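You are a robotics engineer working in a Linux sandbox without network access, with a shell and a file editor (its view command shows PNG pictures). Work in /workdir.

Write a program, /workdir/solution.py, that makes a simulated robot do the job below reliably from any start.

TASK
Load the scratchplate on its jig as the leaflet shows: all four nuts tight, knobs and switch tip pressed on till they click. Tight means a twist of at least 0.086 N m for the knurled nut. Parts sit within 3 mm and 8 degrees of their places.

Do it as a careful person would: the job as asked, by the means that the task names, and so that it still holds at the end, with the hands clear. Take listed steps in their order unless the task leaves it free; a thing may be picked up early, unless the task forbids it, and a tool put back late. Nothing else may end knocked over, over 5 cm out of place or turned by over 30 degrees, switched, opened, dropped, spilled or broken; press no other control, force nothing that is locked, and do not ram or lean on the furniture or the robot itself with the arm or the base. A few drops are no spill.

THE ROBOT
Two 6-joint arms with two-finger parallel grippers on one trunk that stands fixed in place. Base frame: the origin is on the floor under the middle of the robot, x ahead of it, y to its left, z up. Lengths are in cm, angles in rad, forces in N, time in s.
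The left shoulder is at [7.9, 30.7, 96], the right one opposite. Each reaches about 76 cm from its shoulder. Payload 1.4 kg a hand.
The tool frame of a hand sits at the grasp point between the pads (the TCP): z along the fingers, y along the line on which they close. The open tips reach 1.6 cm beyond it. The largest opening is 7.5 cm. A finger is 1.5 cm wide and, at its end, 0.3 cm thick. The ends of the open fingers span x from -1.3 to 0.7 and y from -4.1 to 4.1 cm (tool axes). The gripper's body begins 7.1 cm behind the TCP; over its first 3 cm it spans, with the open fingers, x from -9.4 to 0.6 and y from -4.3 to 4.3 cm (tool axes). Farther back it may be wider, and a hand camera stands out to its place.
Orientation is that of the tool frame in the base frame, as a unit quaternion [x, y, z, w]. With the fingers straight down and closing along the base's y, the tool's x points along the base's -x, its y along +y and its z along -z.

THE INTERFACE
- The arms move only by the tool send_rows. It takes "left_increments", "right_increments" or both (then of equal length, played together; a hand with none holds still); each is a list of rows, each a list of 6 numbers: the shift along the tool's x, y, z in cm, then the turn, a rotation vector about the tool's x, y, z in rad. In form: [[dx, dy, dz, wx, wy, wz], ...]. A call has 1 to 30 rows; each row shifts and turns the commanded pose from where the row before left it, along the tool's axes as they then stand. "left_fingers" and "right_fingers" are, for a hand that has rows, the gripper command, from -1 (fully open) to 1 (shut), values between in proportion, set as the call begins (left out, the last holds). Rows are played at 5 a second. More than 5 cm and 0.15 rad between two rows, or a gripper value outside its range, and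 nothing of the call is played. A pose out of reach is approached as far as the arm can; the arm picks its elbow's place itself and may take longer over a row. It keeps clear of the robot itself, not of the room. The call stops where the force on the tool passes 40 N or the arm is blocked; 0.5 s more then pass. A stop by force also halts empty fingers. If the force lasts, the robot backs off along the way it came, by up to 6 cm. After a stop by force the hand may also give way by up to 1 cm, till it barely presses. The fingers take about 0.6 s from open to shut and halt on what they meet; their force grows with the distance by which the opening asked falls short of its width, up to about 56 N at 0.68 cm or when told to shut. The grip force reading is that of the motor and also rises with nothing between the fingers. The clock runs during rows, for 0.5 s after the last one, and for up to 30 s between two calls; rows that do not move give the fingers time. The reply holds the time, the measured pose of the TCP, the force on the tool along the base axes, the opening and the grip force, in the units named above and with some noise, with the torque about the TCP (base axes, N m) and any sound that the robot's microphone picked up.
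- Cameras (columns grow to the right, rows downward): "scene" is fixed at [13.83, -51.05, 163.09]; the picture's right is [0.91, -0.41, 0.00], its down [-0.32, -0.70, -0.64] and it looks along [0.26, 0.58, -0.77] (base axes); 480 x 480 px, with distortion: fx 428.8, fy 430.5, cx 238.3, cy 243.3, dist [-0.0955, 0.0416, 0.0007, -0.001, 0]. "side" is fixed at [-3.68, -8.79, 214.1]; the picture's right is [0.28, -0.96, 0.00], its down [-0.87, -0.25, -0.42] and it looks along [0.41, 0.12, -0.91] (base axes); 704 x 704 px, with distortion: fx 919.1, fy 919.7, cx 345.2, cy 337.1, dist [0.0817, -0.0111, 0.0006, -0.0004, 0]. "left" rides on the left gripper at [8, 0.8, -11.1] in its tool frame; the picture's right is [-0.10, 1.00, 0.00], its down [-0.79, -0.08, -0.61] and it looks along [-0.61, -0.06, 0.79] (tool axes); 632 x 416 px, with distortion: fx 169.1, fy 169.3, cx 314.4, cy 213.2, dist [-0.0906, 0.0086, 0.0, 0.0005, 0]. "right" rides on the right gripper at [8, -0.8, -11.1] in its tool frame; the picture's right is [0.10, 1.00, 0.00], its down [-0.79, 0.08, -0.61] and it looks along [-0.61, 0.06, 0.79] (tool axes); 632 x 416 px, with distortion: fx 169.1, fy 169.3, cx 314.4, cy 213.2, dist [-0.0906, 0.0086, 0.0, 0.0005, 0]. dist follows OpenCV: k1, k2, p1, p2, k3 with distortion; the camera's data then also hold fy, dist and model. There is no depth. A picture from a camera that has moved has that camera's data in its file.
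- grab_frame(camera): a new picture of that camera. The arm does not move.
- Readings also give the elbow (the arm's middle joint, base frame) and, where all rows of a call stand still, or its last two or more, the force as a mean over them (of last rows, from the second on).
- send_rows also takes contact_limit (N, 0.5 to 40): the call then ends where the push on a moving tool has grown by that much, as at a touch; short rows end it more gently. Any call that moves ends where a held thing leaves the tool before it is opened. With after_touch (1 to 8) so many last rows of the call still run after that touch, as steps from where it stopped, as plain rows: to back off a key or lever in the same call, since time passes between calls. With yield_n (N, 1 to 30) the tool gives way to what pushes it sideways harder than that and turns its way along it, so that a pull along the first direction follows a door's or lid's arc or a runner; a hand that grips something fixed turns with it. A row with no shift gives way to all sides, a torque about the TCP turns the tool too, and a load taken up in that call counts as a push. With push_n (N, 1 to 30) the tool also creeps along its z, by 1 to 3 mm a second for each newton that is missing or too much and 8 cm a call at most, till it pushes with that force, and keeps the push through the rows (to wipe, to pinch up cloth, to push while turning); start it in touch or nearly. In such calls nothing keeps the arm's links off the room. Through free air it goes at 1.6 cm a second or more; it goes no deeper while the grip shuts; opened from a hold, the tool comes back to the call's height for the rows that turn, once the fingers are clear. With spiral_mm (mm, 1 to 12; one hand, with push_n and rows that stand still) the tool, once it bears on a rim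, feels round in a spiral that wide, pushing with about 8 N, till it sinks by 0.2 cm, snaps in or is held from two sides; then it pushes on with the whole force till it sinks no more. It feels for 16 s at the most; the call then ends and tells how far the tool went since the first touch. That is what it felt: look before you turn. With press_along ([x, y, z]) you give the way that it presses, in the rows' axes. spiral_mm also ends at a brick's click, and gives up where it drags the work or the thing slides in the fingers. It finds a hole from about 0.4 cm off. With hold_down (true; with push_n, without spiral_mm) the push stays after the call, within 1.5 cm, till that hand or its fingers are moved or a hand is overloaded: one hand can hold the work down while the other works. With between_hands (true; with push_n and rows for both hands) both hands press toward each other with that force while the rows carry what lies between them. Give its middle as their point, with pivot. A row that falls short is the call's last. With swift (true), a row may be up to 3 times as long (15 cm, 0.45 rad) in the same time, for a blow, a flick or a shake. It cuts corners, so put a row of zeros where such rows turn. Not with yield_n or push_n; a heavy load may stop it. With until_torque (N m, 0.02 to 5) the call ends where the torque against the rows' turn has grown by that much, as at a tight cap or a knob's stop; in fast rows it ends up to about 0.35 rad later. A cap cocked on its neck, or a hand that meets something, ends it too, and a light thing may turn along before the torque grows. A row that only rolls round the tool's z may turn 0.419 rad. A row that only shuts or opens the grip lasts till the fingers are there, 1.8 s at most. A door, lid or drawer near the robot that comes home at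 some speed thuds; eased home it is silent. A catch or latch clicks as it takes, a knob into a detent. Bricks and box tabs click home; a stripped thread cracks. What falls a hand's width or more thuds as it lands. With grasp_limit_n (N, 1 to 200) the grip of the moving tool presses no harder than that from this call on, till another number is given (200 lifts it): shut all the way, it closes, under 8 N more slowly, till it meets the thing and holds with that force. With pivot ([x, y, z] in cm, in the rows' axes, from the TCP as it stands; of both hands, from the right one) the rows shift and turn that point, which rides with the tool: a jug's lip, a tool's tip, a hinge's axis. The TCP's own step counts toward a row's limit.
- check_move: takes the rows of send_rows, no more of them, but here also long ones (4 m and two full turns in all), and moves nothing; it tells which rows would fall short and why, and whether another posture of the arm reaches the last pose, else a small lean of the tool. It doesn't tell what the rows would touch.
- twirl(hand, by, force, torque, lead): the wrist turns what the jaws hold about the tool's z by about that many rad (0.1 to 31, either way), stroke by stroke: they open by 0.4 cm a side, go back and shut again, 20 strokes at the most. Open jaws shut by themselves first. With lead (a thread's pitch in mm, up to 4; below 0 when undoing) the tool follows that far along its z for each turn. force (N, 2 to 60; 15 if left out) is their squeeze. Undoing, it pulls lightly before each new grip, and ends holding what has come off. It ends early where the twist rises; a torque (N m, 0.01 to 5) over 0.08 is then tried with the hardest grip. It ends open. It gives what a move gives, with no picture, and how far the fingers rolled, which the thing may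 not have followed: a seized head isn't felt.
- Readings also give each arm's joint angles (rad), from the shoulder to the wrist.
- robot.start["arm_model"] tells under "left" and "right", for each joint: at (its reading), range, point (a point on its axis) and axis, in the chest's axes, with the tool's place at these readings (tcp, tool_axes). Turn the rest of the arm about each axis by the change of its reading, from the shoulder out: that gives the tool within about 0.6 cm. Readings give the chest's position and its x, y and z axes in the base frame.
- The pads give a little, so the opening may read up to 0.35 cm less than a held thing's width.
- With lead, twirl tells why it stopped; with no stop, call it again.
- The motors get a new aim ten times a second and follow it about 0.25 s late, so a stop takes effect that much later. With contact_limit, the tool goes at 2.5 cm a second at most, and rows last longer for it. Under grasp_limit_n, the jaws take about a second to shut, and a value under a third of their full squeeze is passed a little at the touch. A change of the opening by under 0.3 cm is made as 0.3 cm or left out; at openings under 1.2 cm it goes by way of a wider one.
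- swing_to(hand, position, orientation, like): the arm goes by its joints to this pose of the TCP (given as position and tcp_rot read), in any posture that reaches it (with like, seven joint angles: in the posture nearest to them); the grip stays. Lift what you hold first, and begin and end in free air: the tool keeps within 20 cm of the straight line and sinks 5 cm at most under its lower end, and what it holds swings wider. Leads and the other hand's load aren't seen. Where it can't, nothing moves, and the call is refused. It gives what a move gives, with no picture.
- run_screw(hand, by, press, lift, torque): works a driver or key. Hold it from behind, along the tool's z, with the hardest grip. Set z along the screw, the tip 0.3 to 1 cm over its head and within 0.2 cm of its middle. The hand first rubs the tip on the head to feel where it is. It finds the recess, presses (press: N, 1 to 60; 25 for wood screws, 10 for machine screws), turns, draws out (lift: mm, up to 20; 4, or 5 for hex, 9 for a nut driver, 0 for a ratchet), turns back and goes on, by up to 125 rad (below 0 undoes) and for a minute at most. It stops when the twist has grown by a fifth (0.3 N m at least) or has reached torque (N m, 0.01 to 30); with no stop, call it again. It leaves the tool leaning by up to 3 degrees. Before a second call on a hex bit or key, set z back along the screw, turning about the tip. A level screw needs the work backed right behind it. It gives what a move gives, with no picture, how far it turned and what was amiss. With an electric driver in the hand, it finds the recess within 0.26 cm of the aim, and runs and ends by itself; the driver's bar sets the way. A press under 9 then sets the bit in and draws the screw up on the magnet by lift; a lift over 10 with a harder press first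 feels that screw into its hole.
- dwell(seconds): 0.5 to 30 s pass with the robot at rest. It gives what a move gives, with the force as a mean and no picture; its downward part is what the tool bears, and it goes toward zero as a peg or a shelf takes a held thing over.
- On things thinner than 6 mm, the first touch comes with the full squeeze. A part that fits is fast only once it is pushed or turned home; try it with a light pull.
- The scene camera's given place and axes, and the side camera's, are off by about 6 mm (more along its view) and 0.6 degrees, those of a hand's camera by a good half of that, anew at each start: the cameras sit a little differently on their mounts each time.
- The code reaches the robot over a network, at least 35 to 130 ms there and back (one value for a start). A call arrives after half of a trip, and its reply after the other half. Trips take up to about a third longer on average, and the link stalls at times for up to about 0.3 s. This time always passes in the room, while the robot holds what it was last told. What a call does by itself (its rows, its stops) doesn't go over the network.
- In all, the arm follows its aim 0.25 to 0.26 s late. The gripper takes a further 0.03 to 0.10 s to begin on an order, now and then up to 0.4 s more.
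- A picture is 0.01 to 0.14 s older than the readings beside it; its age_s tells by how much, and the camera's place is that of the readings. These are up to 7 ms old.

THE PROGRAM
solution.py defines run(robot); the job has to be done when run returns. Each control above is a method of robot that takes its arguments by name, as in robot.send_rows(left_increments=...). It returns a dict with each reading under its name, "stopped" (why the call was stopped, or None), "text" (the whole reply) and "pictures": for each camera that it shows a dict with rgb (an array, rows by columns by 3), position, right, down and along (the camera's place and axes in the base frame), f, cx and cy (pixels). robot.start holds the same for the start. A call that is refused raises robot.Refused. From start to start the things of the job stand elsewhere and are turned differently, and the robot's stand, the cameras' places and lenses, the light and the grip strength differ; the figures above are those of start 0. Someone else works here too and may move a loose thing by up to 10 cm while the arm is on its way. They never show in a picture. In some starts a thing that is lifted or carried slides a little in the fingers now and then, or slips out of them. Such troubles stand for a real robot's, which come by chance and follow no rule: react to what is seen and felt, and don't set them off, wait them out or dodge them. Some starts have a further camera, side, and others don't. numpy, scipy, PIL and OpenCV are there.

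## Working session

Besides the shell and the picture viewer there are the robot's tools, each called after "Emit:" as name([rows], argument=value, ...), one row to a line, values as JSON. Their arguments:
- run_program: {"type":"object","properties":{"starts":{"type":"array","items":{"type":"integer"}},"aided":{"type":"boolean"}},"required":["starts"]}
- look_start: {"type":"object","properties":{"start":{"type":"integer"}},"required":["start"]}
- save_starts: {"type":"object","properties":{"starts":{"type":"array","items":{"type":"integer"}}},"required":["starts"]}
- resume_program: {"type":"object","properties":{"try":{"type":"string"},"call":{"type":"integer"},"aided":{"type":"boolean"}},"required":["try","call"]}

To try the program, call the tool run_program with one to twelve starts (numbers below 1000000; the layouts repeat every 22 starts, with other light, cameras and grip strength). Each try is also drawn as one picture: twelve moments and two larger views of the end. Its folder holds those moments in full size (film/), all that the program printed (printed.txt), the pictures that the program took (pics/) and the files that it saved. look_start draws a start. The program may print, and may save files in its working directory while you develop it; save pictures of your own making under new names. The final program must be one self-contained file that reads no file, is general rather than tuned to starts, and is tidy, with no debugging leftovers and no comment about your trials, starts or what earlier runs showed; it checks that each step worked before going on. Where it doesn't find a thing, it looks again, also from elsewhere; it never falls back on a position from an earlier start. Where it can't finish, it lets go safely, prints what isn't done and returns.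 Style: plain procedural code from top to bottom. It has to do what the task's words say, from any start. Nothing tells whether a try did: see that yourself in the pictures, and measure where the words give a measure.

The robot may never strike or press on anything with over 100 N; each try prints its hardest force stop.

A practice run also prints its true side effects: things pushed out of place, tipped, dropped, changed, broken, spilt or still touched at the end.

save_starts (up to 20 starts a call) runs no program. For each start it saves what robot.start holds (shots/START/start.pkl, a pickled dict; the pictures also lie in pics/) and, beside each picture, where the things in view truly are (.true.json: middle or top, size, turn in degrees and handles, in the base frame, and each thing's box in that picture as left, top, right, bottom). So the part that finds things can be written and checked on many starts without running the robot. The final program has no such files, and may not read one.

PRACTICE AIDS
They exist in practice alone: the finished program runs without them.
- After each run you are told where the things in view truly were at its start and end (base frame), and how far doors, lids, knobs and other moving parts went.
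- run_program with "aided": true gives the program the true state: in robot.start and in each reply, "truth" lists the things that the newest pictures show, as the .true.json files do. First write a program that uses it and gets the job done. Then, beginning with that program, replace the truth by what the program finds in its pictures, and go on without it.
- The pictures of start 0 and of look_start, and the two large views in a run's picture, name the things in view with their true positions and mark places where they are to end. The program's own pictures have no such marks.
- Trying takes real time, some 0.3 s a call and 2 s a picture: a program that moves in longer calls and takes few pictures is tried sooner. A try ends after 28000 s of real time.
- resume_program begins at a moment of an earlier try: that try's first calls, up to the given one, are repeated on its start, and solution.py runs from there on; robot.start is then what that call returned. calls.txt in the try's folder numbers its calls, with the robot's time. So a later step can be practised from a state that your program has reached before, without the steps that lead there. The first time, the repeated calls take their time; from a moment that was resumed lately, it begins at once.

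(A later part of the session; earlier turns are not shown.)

```bash
cd /workdir; cat src/e_hands.py
```

```text
# ------------------------------------------------------------------ survey

BENCH_REGION = (-27.5, 16, -52, 20)
LOOKOUTS = {"left": [(-8, 6), (-19, 9), (-19, -6), (-19, -22), (-19, -38), (-6, -32), (-4, -14)],
            "right": [(-14, -20), (-6, -22), (-6, -38), (-20, -40), (-20, -26)]}


def lookout(hand, spot, height=13.0):
    """A pose within reach that has the hand's camera as nearly as may be over a spot."""
    heading = outward(hand, spot)
    back, lean = (grid.ravel() for grid in np.meshgrid(np.arange(0, 40, 2.0), (-0.3, -0.15, 0, 0.15, 0.3), indexing="ij"))
    poses = hand_pose((0, 0, height), heading, lean)
    way = np.array(spot) - np.outer(back, [np.cos(heading), np.sin(heading)]) - apply(poses, (8, 0, -11))[:, :2]
    poses = shift(*way.T) @ poses
    return poses[np.argmax(arm_room(hand, poses) > 0.1)]


def vantage(hand, point, bearing):
    """A free pose from which the hand's camera sees a point closely and slantwise from a bearing, or None."""
    heading, lean, slant, distance = (grid.ravel() for grid in np.meshgrid(
        np.arange(24) * np.pi / 12, np.arange(-0.3, 1.0, 0.15), (0.6, 0.75, 0.9), (13.0, 15.0, 17.0, 20.0, 23.0), indexing="ij"))
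    way = np.stack([np.cos(bearing) * np.cos(slant), np.sin(bearing) * np.cos(slant), np.sin(slant)], -1)
    cameras = hand_pose((0, 0, 0), heading, lean) @ state[hand]["mount"]
    cameras[:, :3, 3] = point + way * distance[:, None]
    poses, (right, down, along) = cameras @ inv(state[hand]["mount"]), apply(inv(cameras), point).T
    framed = (abs(right) < 1.45 * along) & (down > -0.95 * along) & (down < 0.25 * abs(right) - 0.12 * along)
    maps = height_maps()
    scores = merit(hand, raised(poses, -0.7), FULL_OPENING, maps) - 0.25 * distance - 2 * slant
    scores[~framed | (clearance(raised(poses, -0.8), FULL_OPENING, maps) < 3)] = -np.inf
    return poses[np.argmax(scores)] if np.isfinite(scores.max()) else None


def take_turn(hand):
    """Get the other arm out of the way. The right one is calibrated when it is first needed."""
    park("right" if hand == "left" else "left")
    if hand == "right" and not state[hand]["practised"]:
        state[hand]["practised"] = True
        look_round(hand, LOOKOUTS[hand][:2])
        practise(hand)


def view_from(hand, pose, opening=FULL_OPENING):
    """A list with the view from a pose; it is empty if the arm does not get there."""
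    try:
        travel(hand, pose, opening, settled=False)
    except Blocked:
        back_off()
        return []
    return [look(hand)]


def look_round(hand, spots, height=13.0):
    """Views from over some spots."""
    take_turn(hand)
    return [view for spot in spots for view in view_from(hand, lookout(hand, spot, height))]


def practise(hand):
    """Views of the jig in varied postures, which teach the arm its errors."""
    views = []
    for corner, heading, opening in (((-2, -4, 8), -0.5, 5.0), ((2, 4, 8), 0.4, 3.5), ((-12, -8, 9), 0.7, 7.5),
                                     ((-14, 2, 9), -0.9, 6.0), ((-16, -14, 9), 1.3, 7.5)):
        pose = easiest(hand, corner, heading)
        if arm_room(hand, pose[None])[0] > 0.1:
            views += view_from(hand, pose, opening)
    return views


def of_kind(kind, placed=None):
    return [part for part in state["parts"] if part["kind"] == kind and placed in (None, part["placed"])]


def add_missing(views, least, region=BENCH_REGION):
    """Add the parts that the views show and that are not known yet; True if none is missing then."""
    for kind, count in COUNTS.items():
        missing = count - len(of_kind(kind))
        if missing:
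            state["parts"] += [part for score, part in identify(views, kind, state["parts"], region)[:missing] if score > least]
    return all(len(of_kind(kind)) == count for kind, count in COUNTS.items())


def survey():
    """Find the jig, calibrate the left arm on it, and find the parts and the room round them."""
    park("right")
    find_jig()
    look("left")
    views = look_round("left", LOOKOUTS["left"]) + practise("left")
    if not add_missing(views, 1.25):
        views += look_round("left", [(2, 10), (4, -16), (-14, 14)], 10.0) + look_round("right", LOOKOUTS["right"])
        add_missing(views, 0.9)
    map_room(views)


def seek(part):
    """Look for a part that is not where it was thought to be: near there first, then all over the bench."""
    state["parts"] = [one for one in state["parts"] if one is not part]
    x, y = part["pose"][:2, 3]
    views = []
    for hand, spots, least in (("left", [(x - 6, min(y, 9)), (x - 12, y - 8)], 1.4), ("left", LOOKOUTS["left"], 1.2),
                               ("right", LOOKOUTS["right"], 1.0)):
        views += look_round(hand, spots)
        for score, found in identify(views, part["kind"], state["parts"], BENCH_REGION)[:1]:
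            if score > least:
                part.update(found, views=[])
                state["parts"].append(part)
                return
    raise Trouble("the %s was not found" % part["kind"])


def inspect_tip(tip):
    """Find from two sides how the switch tip lies or stands, and which of its ends is the open one."""
    for _ in range(4):
        middle, axis = apply(tip["pose"], (0, 0, 0.78)), tip["pose"][:3, 2]
        along = np.arctan2(axis[1], axis[0]) if abs(axis[2]) < 0.8 else outward("left", middle) + 0.75 * np.pi
        views, ends = [], []
        for hand, quarters in (("left", (0, 2)), ("right", (0, 2)), ("left", (1, 3)), ("right", (1, 3))):
            for quarter in quarters if hand == "left" or not ends or quarters[0] else ():
                pose = vantage(hand, middle, along + quarter * np.pi / 2) if len(views) < 2 else None
                if pose is not None and quarter not in ends:
                    take_turn(hand)
                    views += view_from(hand, pose)
                    ends = (ends + [quarter])[:len(views)]
        tip["pose"], miss = fit_tip(views, tip["pose"]) if len(views) > 1 else (tip["pose"], np.inf)
        axis = tip["pose"][:3, 2]
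        rays = [view["pose"][:3, 3] - middle for view in views]
        end_on = [end_darkness(view, tip["pose"]) for view, ray in zip(views, rays) if abs(ray @ axis) > 0.48 * norm(ray)]
        note("tip", ends, miss, apply(tip["pose"], (0, 0, 0.78)), axis, end_on)
        if miss < 0.3 and end_on:
            if sum(end * (darkness - 0.7 + 0.4 * abs(axis[2])) for darkness, end in end_on) > 0:
                tip["pose"] = tip["pose"] @ shift(0, 0, 1.56) @ turn(0, np.pi)
            tip["views"] = views
            return
        if miss > 0.6:
            seek(tip)
    raise Trouble("the switch tip could not be made out")


# ---------------------------------------------------------- pick and place

SQUEEZE = {"cap": 20, "pickup": 30, "plate": 55, "nut": 30, "switch": 30}


def height_of(part):
    return points_of(part["kind"], part["pose"])[:, 2].max()


def surroundings(part):
    """The solids that may hide a part."""
    near = [one for one in state["parts"] if norm(one["pose"][:2, 3] - part["pose"][:2, 3]) < 16]
    return solids(near, part) + [JIG_BODY["planes"]]


def level_frame(tool, point):
    """Level axes at a point, with y along the line on which the fingers close."""
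    return flat(point[0], point[1], np.arctan2(tool[1, 1], tool[0, 1]) - np.pi / 2, point[2])


def refit_held(hand, view, spread, pose=None):
    """Refine where the held part sits in the hand; returns how well its edges fit."""
    part = state[hand]["held"]
    pose = part["pose"] if pose is None else pose
    frame = level_frame(view["tool"], apply(view["tool"], (0, 0, 1)))
    part["pose"], fit = fit_pose([view], SHAPES[part["kind"]], pose, np.array(spread), surroundings(part), frame)
    part["grip"] = inv(view["tool"]) @ part["pose"]
    return fit


def find_again(part, view):
    """Correct a loose part's pose by a close view; False if the part has to be planned for anew."""
    kind, before = part["kind"], part["pose"]
    if kind == "tip":
        part["pose"], miss = fit_tip(part["views"] + [view] * 3, before)
        note("  tip", miss, to_six(inv(before) @ part["pose"]))
        if miss > 0.35 or part["pose"][:3, 2] @ before[:3, 2] < 0.9:
            part.update(pose=before, views=[])
        return bool(part["views"])
    found, edges, colours = pin_down([view], kind, before, 0.7, surroundings(part))
    note("  fit", edges, colours, to_six(inv(before) @ found), view["agree"])
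    if edges + colours < 0.6:
        seek(part)
        return False
    part["pose"] = found
    return norm(found[:3, 3] - before[:3, 3]) < 0.5


def pick(part, plan):
    """Take a part as planned. False if it stood elsewhere or was missed; its pose is then found anew."""
    hand, kind = plan["hand"], part["kind"]
    take_turn(hand)
    tool = part["pose"] @ plan["approach"]
    above = height_of(part) + 0.9 - corner_of(tool)[2]
    travel(hand, raised(tool, above), plan["opening"])
    note("pick", kind, hand, hand_angles(tool))
    if not find_again(part, look(hand)):
        return False
    found = part["pose"]
    tool = found @ plan["approach"]
    move(hand, raised(tool, above - 0.3), tool, step=0.7, shake=6)
    blocked = lag(hand)[2] < -0.3
    width = 0.0 if blocked else fingers(hand, 0, SQUEEZE.get(kind, 45))
    note("  lag", lag(hand), "width", width, plan["width"], reading(hand, "finger_force"), tr(part))
    crosswise = kind == "switch" and upright(part) and min(width, plan["width"]) > 1.35 and (width > 1.59) != (plan["width"] > 1.6)
    if crosswise or not -0.45 < width - plan["width"] < 0.2:
        fingers(hand, plan["opening"])
        move(hand, raised(tool, above))
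        part.update(pose=found @ turn(2, crosswise * np.pi / 2), views=[], misses=part.get("misses", 0) + 1)
        if part["misses"] % 2 == 0 and not crosswise:
            seek(part)
        return False
    state[hand]["held"] = part
    if kind == "nut" and 1.0 < found[2, 3] < 2.0:
        state["parts"].append(dict(kind="peg", pose=shift(*found[:2, 3]), placed=True))
    part.update(grip=inv(where(hand)) @ found, planned=inv(plan["grip"]), width=width, placed=False, views=[], home=found)
    view = look(hand, steady=False)
    guess = view["tool"] @ inv(plan["grip"])
    if np.allclose(plan["grip"][:3, :3], plan["approach"][:3, :3]):
        guess = raised(guess, found[2, 3] - guess[2, 3])
        guess[:3, :3] = found[:3, :3]
        along = level_frame(view["tool"], found[:3, 3])[:3, 0]
        guess[:3, 3] += along * ((found[:3, 3] - guess[:3, 3]) @ along)
    if kind not in ("plate", "tip"):
        frame = level_frame(view["tool"], apply(view["tool"], (0, 0, 1)))
        forth, yaw = (grid.ravel() for grid in np.meshgrid(np.linspace(-0.4, 0.4, 17), np.linspace(-0.25, 0.25, 11) * (kind == "pot")))
        guess = search_pose([view], SHAPES[kind], frame @ flat(forth, 0, yaw) @ inv(frame) @ guess, surroundings(part))[0]
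    part["grip"] = inv(view["tool"]) @ guess
    if kind != "tip":
        fit = refit_held(hand, view, (0.15, 0.04, 0.03, 0.005, 0.01, 0.04 * (kind not in ROUND)), guess)
        note("  held", fit, to_six(part["grip"] @ plan["grip"]), view["agree"])
    return True


def slid(hand, view):
    """Whether the held part has slid in the fingers. If so, its new place in them is found."""
    part = state[hand]["held"]
    if reading(hand, "gripper_width") < min(part["width"] - 0.4, 0.3):
        raise Dropped(hand)
    shape, others, frame = SHAPES[part["kind"]], surroundings(part), level_frame(view["tool"], apply(view["tool"], (0, 0, 1)))
    if part["kind"] == "tip":
        return False
    if part["kind"] == "plate":
        before, (part["pose"], fit) = part["pose"], fit_plate([view], part["pose"], frame)
        part["grip"] = inv(view["tool"]) @ part["pose"]
        note("  plate slid?", fit, to_six(inv(before) @ part["pose"]), tr(part))
        return fit < 0.4 or norm(to_six(inv(before) @ part["pose"]) * [1, 1, 1, 5, 5, 5]) > 0.9
    x, z = (grid.ravel() for grid in np.meshgrid(np.linspace(-0.3, 0.3, 9), np.linspace(-0.3, 0.3, 9)))

    def search(forth, up, pitch, size):
        ways = shift(forth + size * x, 0, up + size * z) @ turn(1, pitch)
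        return search_pose([view], shape, frame @ ways @ inv(frame) @ part["pose"], others)

    before = search(0, 0, 0, 0.25)[1]
    found, after = max((search(forth, up, pitch, 1) for forth in (-1.2, -0.6, 0, 0.6, 1.2) for up in (-1.2, -0.6, 0, 0.6)
                        for pitch in (-0.3, -0.15, 0, 0.15, 0.3)), key=lambda fit: fit[1])
    note("  slid?", before, after, to_six(inv(frame) @ found @ inv(part["pose"]) @ frame), part["pose"][:3, 3], tr(part))
    if after < before + 0.12:
        return False
    refit_held(hand, view, (0.2, 0.03, 0.2, 0.005, 0.08, 0.01), found)
    return True


def misfit(part, target):
    """How far a part is from a target sideways, and how far it is turned."""
    off = to_six(inv(target) @ part["pose"])
    return norm(off[:2]), abs(off[5]) * (part["kind"] not in ROUND)


def align(hand, target, within=0.07):
    """Bring the held part to a pose in free air, by the picture."""
    part = state[hand]["held"]
    for _ in range(3):
        settle(hand, target @ inv(part["grip"]), within=0.06, tries=2)
        view = look(hand)
        note("  align", to_six(inv(target) @ part["pose"]), view["agree"])
        aside, turned = misfit(part, target)
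        if aside < within and turned < 0.01:
            break
    return view


def descend(hand, pose, wiggle=0.04):
    """Go slowly down to a pose, circling a little on the way."""
    start = state[hand]["aim"]
    way = to_six(inv(start) @ pose)
    count = 3 + int(6 * norm(way[:3]))
    path = [shift(wiggle * np.cos(k), wiggle * np.sin(k)) @ start @ to_pose(way * k / count) for k in range(1, count)]
    return glide(hand, path + [pose])


def let_go(hand, gap=0.3):
    """Take the pressure off, open a little and go up clear of the part."""
    part = state[hand]["held"]
    move(hand, where(hand), shake=4)
    fingers(hand, part["width"] + 0.2 + 2 * gap)
    state[hand]["held"] = None
    here = state[hand]["aim"]
    move(hand, raised(here, height_of(part) + 0.9 - corner_of(here)[2]), step=0.8, rest=1)


def set_down(hand, pose):
    """Let the held part down at a pose on the bench."""
    part = state[hand]["held"]
    kind = part["kind"]
    travel(hand, raised(pose, 0.6) @ inv(part["grip"]))
    if slid(hand, look(hand)):
        descend(hand, raised(state[hand]["aim"], points_of(kind, pose)[:, 2].min() - points_of(kind, part["pose"])[:, 2].min() - 0.15))
    else:
        descend(hand, raised(pose, -0.1) @ inv(part["grip"]))
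    carry(hand, where(hand))
    let_go(hand)
    middle = points_of(kind, part["pose"]).mean(0)
    if pose[2, 2] > 0.8:
        pose = flat(0, 0, yaw_of(pose), 1.2 * (kind == "plate"))
    part["pose"] = shift(*(middle - points_of(kind, pose).mean(0))[:2]) @ pose


def put_aside(hand):
    """Put the held part down to take it anew: on a bare place, or else where it was taken from."""
    part = state[hand]["held"]
    kind, maps, home = part["kind"], height_maps(part), part["home"]
    level = grounded(kind, shift(*-home[:2, 3]) @ home)
    poses = np.vstack([home[None]] + ([] if kind == "plate" else free_places(kind, level, maps)))
    tools = poses @ inv(part["planned"])
    angles = np.array([hand_angles(tool)[0] - outward(hand, tool[:3, 3]) for tool in tools])
    scores = merit(hand, tools, part["width"] + 0.8, maps) - 0.04 * np.linalg.norm(poses[:, :2, 3] - HANDY, axis=1)
    scores[0] = -20
    set_down(hand, poses[np.argmax(scores - 0.3 * abs(wrap(angles)))])


def bring(part, target, put):
    """Take a part to its place, where put(hand, target) fits it, and cope with what goes wrong on the way."""
    for hand in SIDE:
        state[hand]["barred"] = []
    for _ in range(16):
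        try:
            for hand in SIDE:
                if state[hand]["held"]:
                    put_aside(hand)
            if not any(one is part for one in state["parts"]):
                seek(part)
            if part["kind"] == "tip" and not part["views"]:
                inspect_tip(part)
            plan = plan_move(part, target) if upright(part) else plan_righting(part)
            note("plan", part["kind"], plan["hand"], plan["final"], plan["merit"])
            if not pick(part, plan):
                continue
            if not plan["final"]:
                set_down(plan["hand"], plan["target"])
            elif put(plan["hand"], plan["target"]):
                part["placed"] = True
                return
        except Dropped as dropped:
            hand = dropped.args[0]
            carry(hand, where(hand))
            note("DROPPED", part["kind"], part["pose"][:3, 3], tr(part))
            state[hand]["held"] = None
            state["parts"] = [one for one in state["parts"] if one is not part]
        except Blocked as blocked:
            note("BLOCKED", blocked)
            back_off()
    raise Trouble("the %s could not be put in its place" % part["kind"])
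```

```bash
cd /workdir; cat src/f_job.py
```

```text
# ------------------------------------------------------------- loose fits

# For each kind: the height of its underside when seated and when it first meets what takes it,
# and how far to turn it to and fro when it does not go in.
SEATS = {"pickup": (2.2, 2.6, 0.012), "cap": (2.42, 4.05, 0.012), "switch": (1.03, 2.6, 0.04), "pot": (2.1, 2.6, 0.06),
         "jack": (1.4, 2.6, 0.04)}
HOLE_GRID = np.stack(np.meshgrid(*[np.linspace(-0.48, 0.48, 25)] * 2, indexing="ij"), -1)


def come_over(hand, hover):
    """Carry the held part to a pose just over its place; False if it has slid in the fingers."""
    travel(hand, raised(hover, 1.1) @ inv(state[hand]["held"]["grip"]))
    if slid(hand, look(hand)):
        return False
    align(hand, hover)
    return True


def next_spot(tries):
    """Where to aim for a hole, from its supposed place, after tries that missed: pairs of the aim and the spot touched."""
    chance = (1 + (HOLE_GRID ** 2).sum(-1) / 0.07) ** -3
    for _, touched in tries:
        chance = chance * (1 - 0.85 * np.exp(-((HOLE_GRID - touched[:2]) ** 2).sum(-1) / 0.013))
    likeliest = HOLE_GRID.reshape(-1, 2)[np.argmax(cv2.GaussianBlur(chance, (0, 0), 1.5))]
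    return likeliest - sum((touched[:2] - aim for aim, touched in tries[-4:]), np.zeros(2)) / (len(tries[-4:]) + 1.5)


def peck(hand, tool, lift, depth):
    """Lift the hand, come down at a pose and press lightly there."""
    path = [raised(state[hand]["aim"], lift + 0.12), raised(tool, lift), raised(tool, lift)] if lift else []
    path += [raised(tool, z) for z in (0.2, 0.05, -0.12, -0.12, -0.12)]
    glide(hand, path, [0] * (len(path) - 2) + [depth / 2, depth], 0.5)
    carry(hand, where(hand))


def lower(hand, target, rim, twist=0.0):
    """Bring the held part past the rim at which it may catch, down to a target; False if it does not get there."""
    part, tries = state[hand]["held"], []
    drop = rim - target[2, 3]
    on_rim, hover = raised(target, drop), raised(target, drop + 0.2)
    if not come_over(hand, hover):
        return False
    lifted = True
    for attempt in range(18):
        aim, yaw = next_spot(tries), twist * min(attempt / 3, 2) * np.sin(2.4 * attempt)
        peck(hand, shift(*aim) @ on_rim @ turn(2, yaw) @ inv(part["grip"]), 0 if lifted else 0.35, 0.3)
        touched = part["pose"][:3, 3] - on_rim[:3, 3]
        note("    peck", aim, yaw, touched)
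        entered = touched[2] < max([-0.21] + [spot[2] - 0.25 for _, spot in tries])
        tries.append((aim, touched))
        if entered:
            descend(hand, shift(*touched[:2]) @ raised(target, -0.15) @ turn(2, yaw) @ inv(part["grip"]), 0.06)
            view = look(hand, steady=False)
            note("  down", to_six(inv(target) @ part["pose"]), view["agree"], tr(part))
            if part["pose"][2, 3] < target[2, 3] + min(0.3, 0.45 * drop) and misfit(part, target)[0] < 0.5:
                return True
        lifted = entered or attempt % 6 == 5
        if lifted:
            move(hand, raised(hover, 0.2) @ inv(part["grip"]), step=0.4, rest=2)
            if slid(hand, look(hand)):
                return False
            align(hand, hover)
    return False


def sits(hand, part, target):
    """Whether a part that was let go is down in its place. If it is caught higher up, its pose is corrected."""
    view, kind = look(hand), part["kind"]
    edges = shown_edges(view, SHAPES[kind], target, surroundings(part))
    edges = edges[(apply(target, edges[:, 0])[:, 2] > JIG_TOP + 0.5) & (edges[:, 1, 2] == 0)]
    size, drop = abs(points_of(kind, np.eye(4))).max(0), SEATS[kind][1] - target[2, 3]
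    seated = search_pose([view], edges, nudges(raised(target, 0.08), 0.08, 5))[1]
    poses = [target @ shift(0, 0, lift) @ turn(axis, share * min(lift / size[1 - axis], 0.3))
             for lift in (0.45, 0.6, 0.9, 1.2, 1.6) for axis, share in ((0, 0), (0, -1), (0, 1), (1, -1), (1, 1)) if lift < drop + 0.15]
    found, caught = max((search_pose([view], edges, nudges(pose, 0.08, 5)) for pose in poses), key=lambda fit: fit[1])
    note("  sits?", seated, caught, to_six(inv(target) @ found), tr(part))
    doubted = caught > seated + 0.06 and not part.get("doubted")
    part.update(pose=found if doubted else target, doubted=True)
    return not doubted


def insert(hand, target):
    """Lower the held part into its pocket, or a cap over its pickup, and let go."""
    part = state[hand]["held"]
    if not lower(hand, target, *SEATS[part["kind"]][1:]):
        return False
    let_go(hand)
    return sits(hand, part, target)


def easiest_part(kind, target):
    """The loose part of a kind that is easiest to bring to a target. If none is known, it is looked for."""
    def ease(part):
        try:
            return plan_move(part, target)["merit"]
        except Trouble:
            return -np.inf

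    loose = of_kind(kind, False) or [dict(kind=kind, pose=shift(*HANDY), placed=False)]
    return max(loose, key=ease) if len(loose) > 1 else loose[0]


def load(kind, target, put):
    """Put a part of a kind in one of its places."""
    bring(easiest_part(kind, target), target, put)


# --------------------------------------------------------------- the plate

PLATE_TOP = 3.85
BUSHING_TOPS = (4.32, 4.32, 4.32, 4.45)
HOLE_MIDDLES = np.c_[STUDS + SLOTS, np.zeros(7)]


def tilted(height):
    """The plate's pose at a height over the studs, with its far side raised so that the fingers stay clear of the caps."""
    return shift(-4.8, 0, height + 0.12) @ turn(1, -0.11) @ shift(4.8, 0, -0.12)


def held_plate(hand, steady=True):
    """Look where the held plate is; returns how well its edges fit and where its stud holes are."""
    plate, view = state[hand]["held"], look(hand, steady)
    plate["pose"], fit = fit_plate([view], plate["pose"], level_frame(view["tool"], apply(view["tool"], (0, 0, 1))))
    plate["grip"] = inv(view["tool"]) @ plate["pose"]
    holes = apply(plate["pose"], HOLE_MIDDLES[:4] + [0, 0, 0.12]) - HOLE_MIDDLES[:4] - [0, 0, 0.12]
    note("  plate", fit, holes.mean(0), holes[:, 2], to_six(plate["pose"])[3:], view["agree"], tr(plate))
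    return fit, holes


def plate_is_handy(hand):
    """Whether the hand can bring the plate down, as it now lies in the fingers."""
    plate = state[hand]["held"]
    return np.isfinite(merit(hand, (tilted(4.6) @ inv(plate["grip"]))[None], plate["width"], height_maps(plate))[0])


def thread_plate(hand):
    """Lower the held plate over the shafts; False if it has slid too far in the fingers."""
    plate = state[hand]["held"]
    travel(hand, tilted(6.7) @ inv(plate["grip"]))
    for _ in range(14):
        fit, holes = held_plate(hand)
        aside, highest = np.linalg.norm(holes[:, :2], axis=1).max(), holes[:3, 2].max()
        if fit < 0.42 or not plate_is_handy(hand):
            return False
        if highest < 5.5 and aside < 0.35:
            return True
        if 6.0 < highest < 6.45 and aside < 0.11:
            descend(hand, tilted(5.1) @ inv(plate["grip"]), 0.02)
        else:
            settle(hand, raised(state[hand]["aim"], max(0, 6.2 - highest)), tilted(6.2) @ inv(plate["grip"]),
                   step=0.5, within=0.06, tries=2)
    return False


def hook_plate(hand):
    """Peck with the threaded plate till its holes have passed the rims of the bushings."""
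    plate, tries = state[hand]["held"], []
    settle(hand, tilted(4.7) @ inv(plate["grip"]), step=0.3, within=0.07, tries=2)
    held_plate(hand)
    for _ in range(24):
        aim = np.clip(next_spot(tries), -0.25, 0.25)
        tool = shift(*aim) @ tilted(4.32) @ inv(plate["grip"])
        glide(hand, [raised(state[hand]["aim"], 0.6)] * bool(tries) + [raised(tool, z) for z in (0.35, 0.35, 0.2, 0.1)]
              + [shift(0.05 * np.cos(2 * k), 0.05 * np.sin(2 * k), -0.05 * k) @ tool for k in range(7)] + [raised(tool, -0.35)], 0.0, 0.5)
        fit, holes = held_plate(hand, False)
        note("    peck", aim)
        if (holes[:, 2] < np.array(BUSHING_TOPS) - 0.13).all() or fit < 0.42 or not plate_is_handy(hand):
            return
        tries.append((aim, holes.mean(0)))


def fingertips_on(hand, point):
    """The most upright pose in which the open fingers stand on the plate to both sides of a point."""
    leans = np.arange(0.1, 0.95, 0.05)
    poses = hand_pose(point, 0.0, leans)
    return poses[np.argmax(merit(hand, raised(poses, 0.1), 4.9, height_maps(of_kind("plate")[0])) - leans)]


def knead(hand, plate, spot, size, phase):
    """Press lightly on the plate with the fingertips, and drag it to and fro through its place in ever other directions."""
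    touch = apply(plate["pose"], [*spot, 0.25])
    tool = fingertips_on(hand, [*spot, touch[2]])
    on_plate = shift(*(touch[:2] - spot)) @ tool
    travel(hand, raised(on_plate, 0.5))
    glide(hand, [raised(on_plate, 0.2), on_plate, on_plate, on_plate, tool, tool], [0, 0, 0.2, 0.3, 0.3, 0.3], 0.5)
    steps = np.arange(1, 25)
    ways, angles = size * np.sin(steps * np.pi / 4), phase + 0.14 * steps
    glide(hand, shift(ways * np.cos(angles), ways * np.sin(angles)) @ tool, 0.3 - 0.12 * np.sin(steps * np.pi / 2) ** 2, 0.5)
    note("    knead", spot, size, corner_of(where(hand))[2] - touch[2], lag(hand)[:3])
    if corner_of(where(hand))[2] < touch[2] - 0.17:
        descend(hand, raised(tool, PLATE_TOP - 0.3 - touch[2]), 0.1)
    move(hand, raised(tool, 0.7), step=0.4)


def lay_plate(hand, _):
    """Put the plate on, and work it down over the bushings and the caps with the fingertips."""
    plate, target = state[hand]["held"], shift(0, 0, POST_TOP)
    if not thread_plate(hand):
        return False
    hook_plate(hand)
    let_go(hand)
    plate["pose"] = raised(target, 0.35)
    state["ground"] = np.maximum(state["ground"], np.float32(1.3) * state["stand"])
    for attempt in range(14):
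        try:
            travel(hand, fingertips_on(hand, (-4.0, 0, 7.2)), 4.9)
            found, fit = fit_plate([look(hand)], plate["pose"], plate["pose"])
            plate["pose"] = found if fit > 0.45 else raised(target, 0.5)
            rises = apply(plate["pose"], HOLE_MIDDLES)[:, 2] - POST_TOP
            note("  laid", fit, to_six(inv(target) @ plate["pose"]), rises, tr(plate))
            if rises.max() < 0.22 and misfit(plate, target)[0] < 0.25:
                plate["pose"] = target
                return True
            spots = [(-4.5, 0), (-4.3, -4.8)] if rises[:4].max() > 0.55 and attempt % 4 < 3 else [(-2.4, 2.0), (2.5, 2.0), (-2.4, -3.6)]
            knead(hand, plate, np.array(spots[attempt % len(spots)]), (0.25, 0.4, 0.55)[attempt % 3], 1.3 * attempt)
        except Blocked:
            back_off()
    raise Trouble("the plate does not go down")
```

```bash
cd /workdir; cat src/g_fasten.py src/h_run.py
```

```text
# ---------------------------------------------------- nuts, knobs and tip

SHAFT_TOPS = (5.96, 5.72, 5.72)
PITCH = 0.075
NUT_TWIST = 0.15
NUT_OPENING = 2.4


def stud_at(target):
    return int(np.argmin([norm(target[:2, 3] - stud) for stud in STUDS]))


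def free_arc(hand, stud, tool, maps):
    """The first and last heading of the widest clockwise arc round a stud that a tool pose about the origin can follow."""
    headings = outward(hand, stud) + np.arange(1.8, -1.81, -0.1)
    poses = flat(*stud, headings) @ tool
    elbows = inverse(hand, read_pose(hand, poses))[0][:, 2]
    free = (arm_room(hand, poses) > 0.1) & (elbows > 0.72) & (clearance(raised(poses, 0.15), NUT_OPENING + 0.3, maps) > 0)
    runs = [run for run in np.split(np.arange(len(free)), np.flatnonzero(np.diff(free)) + 1) if free[run[0]]]
    run = max(runs, key=len, default=[18])
    spare = max(0, len(run) - 25) // 2
    return headings[run[spare]], headings[run[-1 - spare]]


def nut_arc(hand, stud):
    """A tool pose about the origin for turning a nut, as upright as the reach allows, and the ends of its arc."""
    maps, options = height_maps(), []
    for lean in np.arange(0.1, 0.8, 0.05):
        tool = pad_pose(lean, PLATE_TOP + 0.02, PLATE_TOP + 0.4)
        first, last = free_arc(hand, stud, tool, maps)
        options.append((np.log(first - last + 0.01) - 2.5 * lean, tool, first, last))
    _, tool, first, last = max(options, key=lambda option: option[0])
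    if first - last < 0.3:
        raise Trouble("a nut is out of reach")
    return tool, first, last


def swing(hand, stud, tool, heading, step, wait, shake=0, **options):
    """Turn the hand round a stud to a heading, by step a row and after some rows of waiting; returns how far it got."""
    arm = state[hand]
    start = heading + wrap(hand_angles(arm["aim"])[0] - heading)
    headings = np.r_[[start] * wait, np.linspace(start, heading, int(abs(heading - start) / step) + 2)[1:]]
    poses = flat(*stud, headings) @ tool
    reads = list(commands(hand, poses))
    if step < 0.15:
        reads = fine_steps(hand, arm["command"], reads)
    arm["aim"] = poses[-1]
    play(hand, reads + (shaken(hand, reads[-1], shake, 0.6) if shake else []), swift=step > 0.15, **options)
    return abs(wrap(hand_angles(arm["aim"])[0] - start))


def has_nut(hand):
    return abs(reading(hand, "gripper_width") - 1.48) < 0.2


def run_down(hand, stud, tool, first, last, height):
    """Run a nut nearly down from a height, in quick strokes with a light grip; False if the fingers keep missing it."""
    misses = 0
    while height > PLATE_TOP + 0.05 and misses < 3:
        level = raised(tool, max(0.08, height - PLATE_TOP - 0.2))
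        angle = swing(hand, stud, level, last, 0.3, 1, opening=1.25, grasp_limit_n=200)
        misses = 0 if has_nut(hand) else misses + 1
        height -= has_nut(hand) * angle * PITCH / (2 * np.pi)
        swing(hand, stud, level, first, 0.3, 1, 3, opening=NUT_OPENING)
        learn(hand, 0.4)
    return misses < 3


def tighten(hand, stud, tool, first, last):
    """Turn a nut on with a hard grip, till twice in a row the twist passes what is asked for."""
    firm = misses = 0
    for _ in range(24):
        angle = swing(hand, stud, tool, max(last, first - 1.6), 0.14, 4, opening=0, grasp_limit_n=50, until_torque=NUT_TWIST)
        resists = "torque" in (state["reply"]["stopped"] or "") or reading(hand, "wrist_torque")[2] > NUT_TWIST + 0.15
        firm, misses = ((firm + 1) * resists, 0) if has_nut(hand) else (firm, misses + 1)
        note("    tighten", angle, resists, reading(hand, "gripper_width"), reading(hand, "wrist_torque")[2], lag(hand)[:3])
        if firm == 2 or misses == 4:
            break
        swing(hand, stud, raised(tool, 0.04), first, 0.28, 3, 4, opening=NUT_OPENING, grasp_limit_n=200)
    fingers(hand, NUT_OPENING, rows=4)
    return firm == 2


def nut_height(hand, nut, stud):
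    """How high on its stud the nut is seen, and how well its edges fit there."""
    view = look(hand)
    pose, fit = max((search_pose([view], SHAPES["nut"], nudges(shift(*stud, z), 0.05, 3), surroundings(nut))
                     for z in np.arange(PLATE_TOP - 0.1, 4.6, 0.05)), key=lambda found: found[1])
    note("  nut at", pose[2, 3], fit, view["agree"], tr(nut))
    return pose[2, 3], fit


def set_on_bushing(hand, target):
    """Bring the held nut down on its bushing, over the shaft where there is one."""
    index = stud_at(target)
    if index < len(SHAFT_TOPS):
        return lower(hand, target, SHAFT_TOPS[index])
    if not come_over(hand, raised(target, 0.35)):
        return False
    return descend(hand, raised(target, -0.15) @ inv(state[hand]["held"]["grip"]), 0.02)


def screw_on(hand, target):
    """Set the held nut on its bushing, start it, run it down and tighten it."""
    nut, index = state[hand]["held"], stud_at(target)
    stud, top = STUDS[index], BUSHING_TOPS[index]
    tool = inv(nut["grip"])
    tool = turn(2, -hand_angles(tool)[0]) @ shift(0, 0, top) @ tool
    first, last = free_arc(hand, stud, tool, height_maps(nut))
    if first > last:
        target = flat(*stud, yaw_of(turn(2, first) @ tool @ nut["grip"]), top)
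    if not set_on_bushing(hand, target):
        return False
    if first > last:
        swing(hand, stud, raised(tool, -0.15), last, 0.12, 0)
    let_go(hand)
    nut["pose"], height = target, top - 0.02
    for _ in range(4):
        try:
            tool, first, last = nut_arc(hand, stud)
            note("  arc", hand_angles(tool), first, last)
            start = flat(*stud, first) @ tool
            travel(hand, raised(start, 1.6), NUT_OPENING)
            nut_height(hand, nut, stud)
            settle(hand, raised(start, 0.3), within=0.08)
            tight = run_down(hand, stud, tool, first, last, height) and tighten(hand, stud, tool, first, last)
            move(hand, raised(state[hand]["aim"], 1.6), step=0.6, rest=2)
        except Blocked:
            fingers(hand, NUT_OPENING)
            back_off()
            continue
        height, fit = nut_height(hand, nut, stud)
        if tight:
            nut["pose"] = shift(*stud, PLATE_TOP)
            return True
        if fit < 0.2:
            state["parts"] = [part for part in state["parts"] if part is not nut]
            return False
    raise Trouble("a nut does not get tight")


def clicked():
    return any("snap" in sound or "click" in sound for sound in state["heard"])


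def press_on(hand, target):
    """Put the held knob or tip on its shaft and press, harder and harder, till it clicks."""
    part, state["heard"] = state[hand]["held"], []
    if not lower(hand, target, SHAFT_TOPS[stud_at(target)]) and not clicked():
        return False
    start, rise = where(hand), give(hand, measured(hand))[1]
    for force in range(5, 36, 3):
        carry(hand, where(hand))
        if clicked() or misfit(part, target)[0] > 0.7:
            break
        glide(hand, [raised(start, corner_of(where(hand))[2] - corner_of(start)[2])] * 2, force * rise, 0.4)
        note("    press", force, where(hand)[:3, 3] - start[:3, 3], part["pose"][2, 3], reading(hand, "ft_force"))
    if not clicked():
        move(hand, where(hand), raised(where(hand), 2.0), step=0.5)
        return False
    let_go(hand)
    part["pose"] = raised(target, -0.1)
    look(hand)
    note("  pressed on", tr(part))
    return True


# ----------------------------------------------------------------- the job

# The leaflet's steps in their order: the kind of part, the pose to bring it to, and how it is fitted there.
STEPS = ([(kind, shift(*slot, SEATS[kind][0]), insert) for kind in ("pickup", "cap") for slot in SLOTS]
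         + [(kind, shift(*STUDS[k], SEATS[kind][0]), insert) for kind, k in (("pot", 1), ("pot", 2), ("jack", 3), ("switch", 0))]
         + [("plate", tilted(4.1), lay_plate)]
         + [("nut", shift(*stud, top), screw_on) for stud, top in zip(STUDS, BUSHING_TOPS)]
         + [(kind, shift(*STUDS[k], height), press_on) for kind, k, height in (("tip", 0, 5.5), ("knob", 1, 4.6), ("knob", 2, 4.6))])


def withdraw():
    """Put down what is still held, and take both arms away."""
    for hand in SIDE:
        for action in ([put_aside] if state[hand]["held"] else []) + [park]:
            try:
                action(hand)
            except (Trouble, state["robot"].Refused):
                if state[hand]["held"]:
                    fingers(hand, state[hand]["held"]["width"] + 1.0)
                    state[hand]["held"] = None
                back_off()


def run(robot):
    begin(robot)
    done = 0
    try:
        survey()
        for step in STEPS:
            load(*step)
            done += 1
            checkpoint(step[0])
        print("The scratchplate is loaded.")
    except (Trouble, robot.Refused) as trouble:
        print("Stopped because %s. Not done: %s." % (trouble, ", ".join(step[0] for step in STEPS[done:])))
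    withdraw()
```

```bash
cd /workdir; cp -r src dev/src_ctx8; ls runs | tail -5; ls runs/023*; cat dev/lg.sh; cat dev/hooks.py; cat dev/off.py
```

```text
023_start50
023_start52
023_start57
023_start62
023_start64
runs/023_start44:
calls.txt
ck108.pkl
ck130.pkl
ck154.pkl
ck182.pkl
ck201.pkl
ck225.pkl
ck283.pkl
ck302.pkl
ck329.pkl
ck395.pkl
ck455.pkl
ck515.pkl
ck584.pkl
ck60.pkl
ck652.pkl
ck672.pkl
ck704.pkl
ck82.pkl
film
film.png
out.txt
pics
printed.txt
solution.py
state.pkl
views.pks

runs/023_start48:
calls.txt
ck107.pkl
ck134.pkl
ck160.pkl
ck188.pkl
ck338.pkl
ck444.pkl
ck463.pkl
ck488.pkl
ck573.pkl
ck64.pkl
ck645.pkl
ck714.pkl
ck781.pkl
ck84.pkl
ck881.pkl
ck963.pkl
ck993.pkl
film
film.png
out.txt
pics
printed.txt
solution.py
state.pkl
views.pks

runs/023_start49:
calls.txt
ck62.pkl
ck93.pkl
film
film.png
out.txt
pics
printed.txt
solution.py
state.pkl
views.pks

runs/023_start50:
calls.txt
ck145.pkl
ck169.pkl
ck192.pkl
ck68.pkl
ck88.pkl
film
film.png
out.txt
pics
printed.txt
solution.py
state.pkl
views.pks

runs/023_start52:
calls.txt
ck115.pkl
ck139.pkl
ck156.pkl
ck175.pkl
ck291.pkl
ck63.pkl
ck92.pkl
film
film.png
out.txt
pics
printed.txt
solution.py
state.pkl
views.pks

runs/023_start57:
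calls.txt
ck228.pkl
ck255.pkl
ck313.pkl
ck351.pkl
ck61.pkl
film
film.png
out.txt
pics
printed.txt
solution.py
state.pkl
views.pks

runs/023_start62:
calls.txt
ck150.pkl
ck170.pkl
ck193.pkl
ck211.pkl
ck233.pkl
ck253.pkl
ck416.pkl
film
film.png
out.txt
pics
printed.txt
solution.py
state.pkl
views.pks

runs/023_start64:
calls.txt
ck141.pkl
ck242.pkl
ck278.pkl
ck298.pkl
ck316.pkl
ck334.pkl
ck368.pkl
ck388.pkl
ck482.pkl
ck500.pkl
ck589.pkl
ck656.pkl
ck725.pkl
film
film.png
out.txt
pics
printed.txt
solution.py
state.pkl
views.pks
#!/bin/bash
# lg.sh run fromcall tocall [pattern to drop]
awk -v a=$2 -v b=$3 '{n=substr($1,2)+0; if(n>=a&&n<=b)print}' /workdir/runs/$1/out.txt | grep -v "${4:-zzzz}" | sed -E "s/  +/ /g; s/\[ /[/g; s/ \]/]/g; s/([ [-])0\./\1./g; s/\('T', /T/; s/, /,/g; s/TEXT send_rows//" | cut -c1-${W:-170}


import pickle as _pk, time as _time
LIMIT=[3300,620];_LOG=open('views.pks','wb');cv2.setNumThreads(1);_OUT=open('out.txt','w');_T0=_time.time();_CALLS=[0]
np.set_printoptions(precision=3,suppress=True,linewidth=200)
def note(*w):
    print(f"[{_CALLS[0]} {state['reply']['time_s']:.0f}s]",*[round(x,3) if isinstance(x,float) else x for x in w],file=_OUT,flush=True)
class _Spy:
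    def __init__(s,r): s.r=r;s.start=r.start;s.Refused=r.Refused
    def __getattr__(s,n):
        f=getattr(s.r,n)
        def g(**k):
            x=f(**k);_CALLS[0]+=1
            if x.get('time_s',0)>LIMIT[0] or x.get('time_s',0)>state.get('ck_t',0)+LIMIT[1]: raise RuntimeError('dev time limit')
            if n!='grab_frame':
                L=[l for l in x['text'].split('\n') if not l.startswith(('time_s','left_','right_','chest','left joints','right joints','stops so far'))]
                if L and n!='check_move': note('  TEXT',n,' | '.join(L)[:600])
            if 'truth' in x and x['truth']: state['truth']=x['truth']
            return x
        return g
_look0=look
def look(*a,**k):
    v=_look0(*a,**k);v['call']=_CALLS[0];v['mount']=state[v['hand']]['mount'];v['bench']=state['bench'];v['truth']=state.get('truth')
    _pk.dump(dict({k:x for k,x in v.items() if k not in('soft','tones','grain','tints','solids')},parts=[dict(p,views=[]) for p in state['parts']],held=[p is state[v['hand']]['held'] for p in state['parts']]),_LOG);_LOG.flush();return v
def save():
    for p in state['parts']: p['views']=[]
    _pk.dump({k:v for k,v in state.items() if k not in('robot',)},open('state.pkl','wb'))
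    import resource;note('real',_time.time()-_T0,'cpu',_time.process_time(),'rss',resource.getrusage(0).ru_maxrss//1024)
def truth(name):
    return [inv(state['bench'])@flat(t['centre'][0],t['centre'][1],rad(t['yaw']),74) for t in state['robot'].start['truth'] if name in t['name']]
main=run
def run(robot):
    import traceback
    try: main(_Spy(robot))
    except Exception: print(traceback.format_exc()[-150:]);note(traceback.format_exc())
    save()
def tr(part):
    kind=part['kind'];T=[t for t in state.get('truth',[]) if {'pickup':'coil','pot':'potent','tip':'tip','switch':'toggle'}.get(kind,kind) in t['name']]
    if not T: return None
    n=[t['centre'] for t in state['robot'].start['truth'] if 'nut' in t['name']]
    B=state['bench']
    if abs(yaw_of(B))<0.1 and len(n)==4: B=shift(n[0][0]+20.7,max(c[1] for c in n)+19.4,74)
    t=min(T,key=lambda t:norm(apply(inv(B),t['centre'])[:2]-part['pose'][:2,3]))
    return 'T',apply(inv(B),t['centre'])[:2].round(2).tolist(),t['yaw'],t['tilt'],np.round(np.array(t['foot_top_z'])-74,2).tolist()
def checkpoint(w=''):
    state['ck_t']=state['reply']['time_s']
    _pk.dump(dict({k:v for k,v in state.items() if k not in('robot','reply')},parts=[dict(p,views=[]) for p in state['parts']]),open('ck%d.pkl'%_CALLS[0],'wb'));note('CK',w)
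def resume(robot,path,call):
    state.clear();state.update(_pk.load(open('/workdir/runs/'+path,'rb')));state.update(robot=robot,reply=robot.start,ck_t=robot.start['time_s']);_CALLS[0]=call
    for h in SIDE: state[h].setdefault('doubt',9.0);state[h].setdefault('barred',[]);state[h].setdefault('practised',bool(state[h]['sights']))
    for p in state['parts']: p.setdefault('views',[])
import sys,pickle,glob,os,json
_src=''.join(open(f).read() for f in sorted(glob.glob('/workdir/src/[a-y]_*.py')))
exec(compile(_src,'SRC','exec'))
np.set_printoptions(precision=3,suppress=True,linewidth=200)
def views(run,calls=None):
    if os.path.exists(f'/workdir/runs/{run}/views.pks'):
        V=[];f=open(f'/workdir/runs/{run}/views.pks','rb')
        try:
            while 1: V.append(pickle.load(f))
        except (EOFError,pickle.UnpicklingError): pass
    else: V=pickle.load(open(f'/workdir/runs/{run}/views.pkl','rb'))
    if calls is not None: V=[v for v in V if v['call'] in calls]
    for v in V: v['soft']=cv2.GaussianBlur(v['rgb'].astype(np.float32),(0,0),0.7)
    return V
def load_state(run):
    state.clear(); state.update(pickle.load(open(f'/workdir/runs/{run}/state.pkl','rb')))
def sheet(ims,n,path='/workdir/v/a.png'):
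    H=max(i.shape[0] for i in ims);W=max(i.shape[1] for i in ims)
    ims=[np.pad(i,((0,H-i.shape[0]),(0,W-i.shape[1]),(0,0))) for i in ims]
    while len(ims)%n: ims.append(np.zeros_like(ims[0]))
    cv2.imwrite(path,np.clip(np.vstack([np.hstack(ims[i:i+n]) for i in range(0,len(ims),n)]),0,255)[:,:,::-1].astype(np.uint8))
def zoom(v,p,size=6,N=300,gain=1.0,lines=()):
    """virtual pinhole, upright, aimed at bench point p; size cm across"""
    c=v['pose'][:3,3];p=np.array(p,float);z=(p-c)/norm(p-c);x=np.cross(z,[0,0,1.]);x/=norm(x);y=np.cross(z,x)
    g=(np.arange(N)-N/2+.5)*size/N
    P=p+g[None,:,None]*x+g[:,None,None]*y
    im=np.clip(sample(v['rgb'].astype('f4'),pixels(v,P))*gain,0,255).astype(np.uint8).copy()
    for L,col in lines:
        d=np.asarray(L,float)-c;k=norm(p-c)/(d@z);uv=np.c_[d@x*k,d@y*k]*N/size+N/2-.5
        cv2.polylines(im,[np.round(uv*16).astype(np.int32)],True,col,1,cv2.LINE_AA,4)
    return im
def label(im,t):
    cv2.putText(im,str(t),(3,14),0,0.45,(255,255,0),1,cv2.LINE_AA);return im
def old_views(run):
    V=views(run)
    for v in V: v['pose']=shift(0,0,0.2)@v['pose']
    return V
def top(v,z,x0,x1,y0,y1,s,gain=1.):
    im,ok=from_above(v,z,np.arange(x1,x0,-1/s),np.arange(y1,y0,-1/s)); return np.clip(im*ok[...,None]*gain,0,255).astype('u1')
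def grid(im,x1,y1,s,step):
    im=im.copy()
    for x in np.arange(np.floor(x1/step)*step,x1-im.shape[0]/s,-step):
        r=int(round((x1-x)*s)); im[r:r+1,::4]=255; cv2.putText(im,'%g'%x,(0,r-1),0,0.35,(255,255,0),1)
    for y in np.arange(np.floor(y1/step)*step,y1-im.shape[1]/s,-step):
        c=int(round((y1-y)*s)); im[::4,c:c+1]=255; cv2.putText(im,'%g'%y,(c+1,10),0,0.35,(255,255,0),1)
    return im
def zoom_fit(v,shape,pose,size=6,N=300,gain=1.3,others=(),at=None):
    rows=shown_edges(v,shape,pose,others)
    p=apply(pose,[0,0,0 if isinstance(shape,np.ndarray) else max(s['top'] for s in shape)/2]) if at is None else np.array(at,float)
    im=zoom(v,p,size,N,gain)
    c=v['pose'][:3,3];z=(p-c)/norm(p-c);x=np.cross(z,[0,0,1.]);x/=norm(x);y=np.cross(z,x)
    d=apply(pose,rows[:,0])-c;k=norm(p-c)/(d@z);uv=np.c_[d@x*k,d@y*k]*N/size+N/2-.5
    for q in uv: cv2.circle(im,tuple(np.round(q*16).astype(int)),14,(255,0,255),-1,cv2.LINE_AA,4)
    return im
YAW0={'pickup':90,'cap':90,'switch':90,'pot':90,'jack':90,'nut':0,'knob':0}
NAME={'coil':'pickup','pickup cap':'cap','switch':'switch','potent':'pot','jack':'jack','nut':'nut','knob':'knob','plate':'plate'}
def truths(v,run=None):
    out=[]
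    T=v['truth'] if run is None else [t for w in run for t in (w['truth'] or [])]
    for t in {tuple(t['centre']):t for t in T}.values():
        k=[b for a,b in NAME.items() if a in t['name']][0]
        out.append((k,inv(v['bench'])@flat(t['centre'][0],t['centre'][1],rad(t['yaw']+90),t['foot_top_z'][0])))
    return out
def show(v,k=1,extra=()):
    im=cv2.resize(v['rgb'],None,fx=k,fy=k,interpolation=cv2.INTER_CUBIC).copy()
    cs,_=cv2.findContours(cv2.resize(v['hidden'],None,fx=k,fy=k),cv2.RETR_LIST,cv2.CHAIN_APPROX_NONE);cv2.drawContours(im,cs,-1,(0,255,255),1)
    for pts,col in [(JIG_EDGES[:,0],(255,0,255))]+list(extra):
        for q in pixels(v,pts)[apply(inv(v['pose']),pts)[:,2]>1]: cv2.circle(im,tuple(np.round(((q+.5)*k-.5)*16).astype(int)),10,col,-1,cv2.LINE_AA,4)
    return im
def plot(series,W=420,H=300,title=''):
    """series: list of (x,y)"""
    im=np.full((H,W,3),30,np.uint8);X=np.concatenate([np.ravel(s[0]) for s in series]);Y=np.concatenate([np.ravel(s[1]) for s in series])
    x0,x1,y0,y1=X.min(),X.max()+1e-9,Y.min(),Y.max()+1e-9
    f=lambda x,y:np.c_[10+(np.asarray(x)-x0)/(x1-x0)*(W-20),H-10-(np.asarray(y)-y0)/(y1-y0)*(H-40)]
    for L in (([x0,x1],[0,0]),([0,0],[y0,y1])): cv2.polylines(im,[f(*L).astype(np.int32)],False,(90,90,90))
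    for s,c in zip(series,[(255,80,80),(80,255,80),(100,150,255),(255,255,0),(255,0,255),(0,255,255)]*5):
        P=f(s[0],s[1]);cv2.polylines(im,[(P*16).astype(np.int32)],False,c,1,cv2.LINE_AA,4)
        for p in P: cv2.circle(im,tuple((p*16).astype(int)),24,c,-1,cv2.LINE_AA,4)
    return label(im,'%s x %.3g..%.3g y %.3g..%.3g'%(title,x0,x1,y0,y1))
KN={'pickup':'coil','cap':'cap','pot':'potent','switch':'toggle','jack':'jack','nut':'nut','knob':'knob','plate':'plate'}
def true_bench(run):
    st=pickle.load(open('/workdir/shots/%d/start.pkl'%(int(run.split('start')[1])%22),'rb'))
    import re
    T=json.load(open(glob.glob('/workdir/shots/%d/pics/*scene.true.json'%(int(run.split('start')[1])%22))[0]))
    T=T if isinstance(T,list) else T['things']
    n=np.array([t['centre'] for t in T if 'nut' in t['name']]);y=rad([t for t in T if 'nut' in t['name']][0]['yaw']+90)
    return flat(*n.mean(0)[:2],y,74)@shift(20.7,25.1)
OFF={'pot':0.35}
def true_of(v,part,B):
    """upright truth pose nearest to a part"""
    kind=part['kind'];T=[t for t in v['truth'] or [] if KN.get(kind,'zz') in t['name']]
    if not T: return None
    t=min(T,key=lambda t:norm(apply(inv(B),t['centre'])[:2]-part['pose'][:2,3]))
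    P=inv(B)@flat(t['centre'][0],t['centre'][1],rad(t['yaw']+90),t['foot_top_z'][0])@shift(OFF.get(kind,0),0)
    if kind not in('pot','plate') and abs(wrap(yaw_of(P)-yaw_of(part['pose'])))>1.6: P=P@turn(2,np.pi)
    return P
def held_of(v): return [p for p,h in zip(v['parts'],v['held']) if h][0]
```

```bash
cd /workdir; W=150 dev/lg.sh 023_start48 993 2000 "align\|peck" | head -50; echo ------; W=150 dev/lg.sh 023_start64 725 2000 "align" | head -70
```

```text
[993 2033s] pressed on T[3.3,-14.8],-78.0,0,[.0,1.8])
[993 2033s] CK knob
[993 2033s] plan knob left True -3.34
[995 2041s] pick knob left [-1.574 .429 .578]
[996 2041s] fit .375 .219 [.097 -.384 -. -. . .] (37,42)
[1002 2049s] plan knob left True -3.34
[1003 2055s] pick knob left [-1.574 .429 .578]
[1004 2055s] fit .405 .217 [.088 -.131 -. -. -. -.] (37,42)
[1006 2060s] lag [-.359 .013 -.41 .016 .009 -.007] width .0 1.9 19.4 T[5.2,-14.6],-76.0,0,[.0,1.8])
[1008 2062s] plan knob left True -3.34
[1009 2067s] pick knob left [-1.574 .429 .578]
[1010 2067s] fit .191 .0 [-.233 .7 -. . . .] (37,43)
[1018 2080s] real 2601.56 cpu 80.093 rss 276
------
[725 1466s] nut at 3.75 .523 (89,94) T[-4.9,.0],-93.0,0,[3.8,4.3])
[725 1466s] CK nut
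[725 1466s] plan nut left True -.2
[728 1478s] pick nut left [. .4 -.]
[729 1478s] fit .436 .814 [-.007 -.133 -. -. . .] (88,96)
[731 1482s] lag [-.024 .002 -.052 -. -.001 -.001] width 1.49 1.52 28.1 T[-20.7,-27.1],-90.0,0,[1.3,1.8])
[732 1482s] held .435 [.064 -.006 .064 .002 -. -.001] (82,91)
[734 1487s] slid? .347 .468 [.375 -. -.75 . -. .] [-4.876 -4.834 7.058] T[-5.0,-4.9],-40.0,0,[7.1,7.6])
[737 1495s] slid? .364 .438 [.225 -. -.3 -. -.3 -.] [-20.447 -27.12 1.886] T[-21.0,-27.1],-90.0,4,[2.5,3.1])
[743 1507s] real 2029.877 cpu 103.825 rss 270
```

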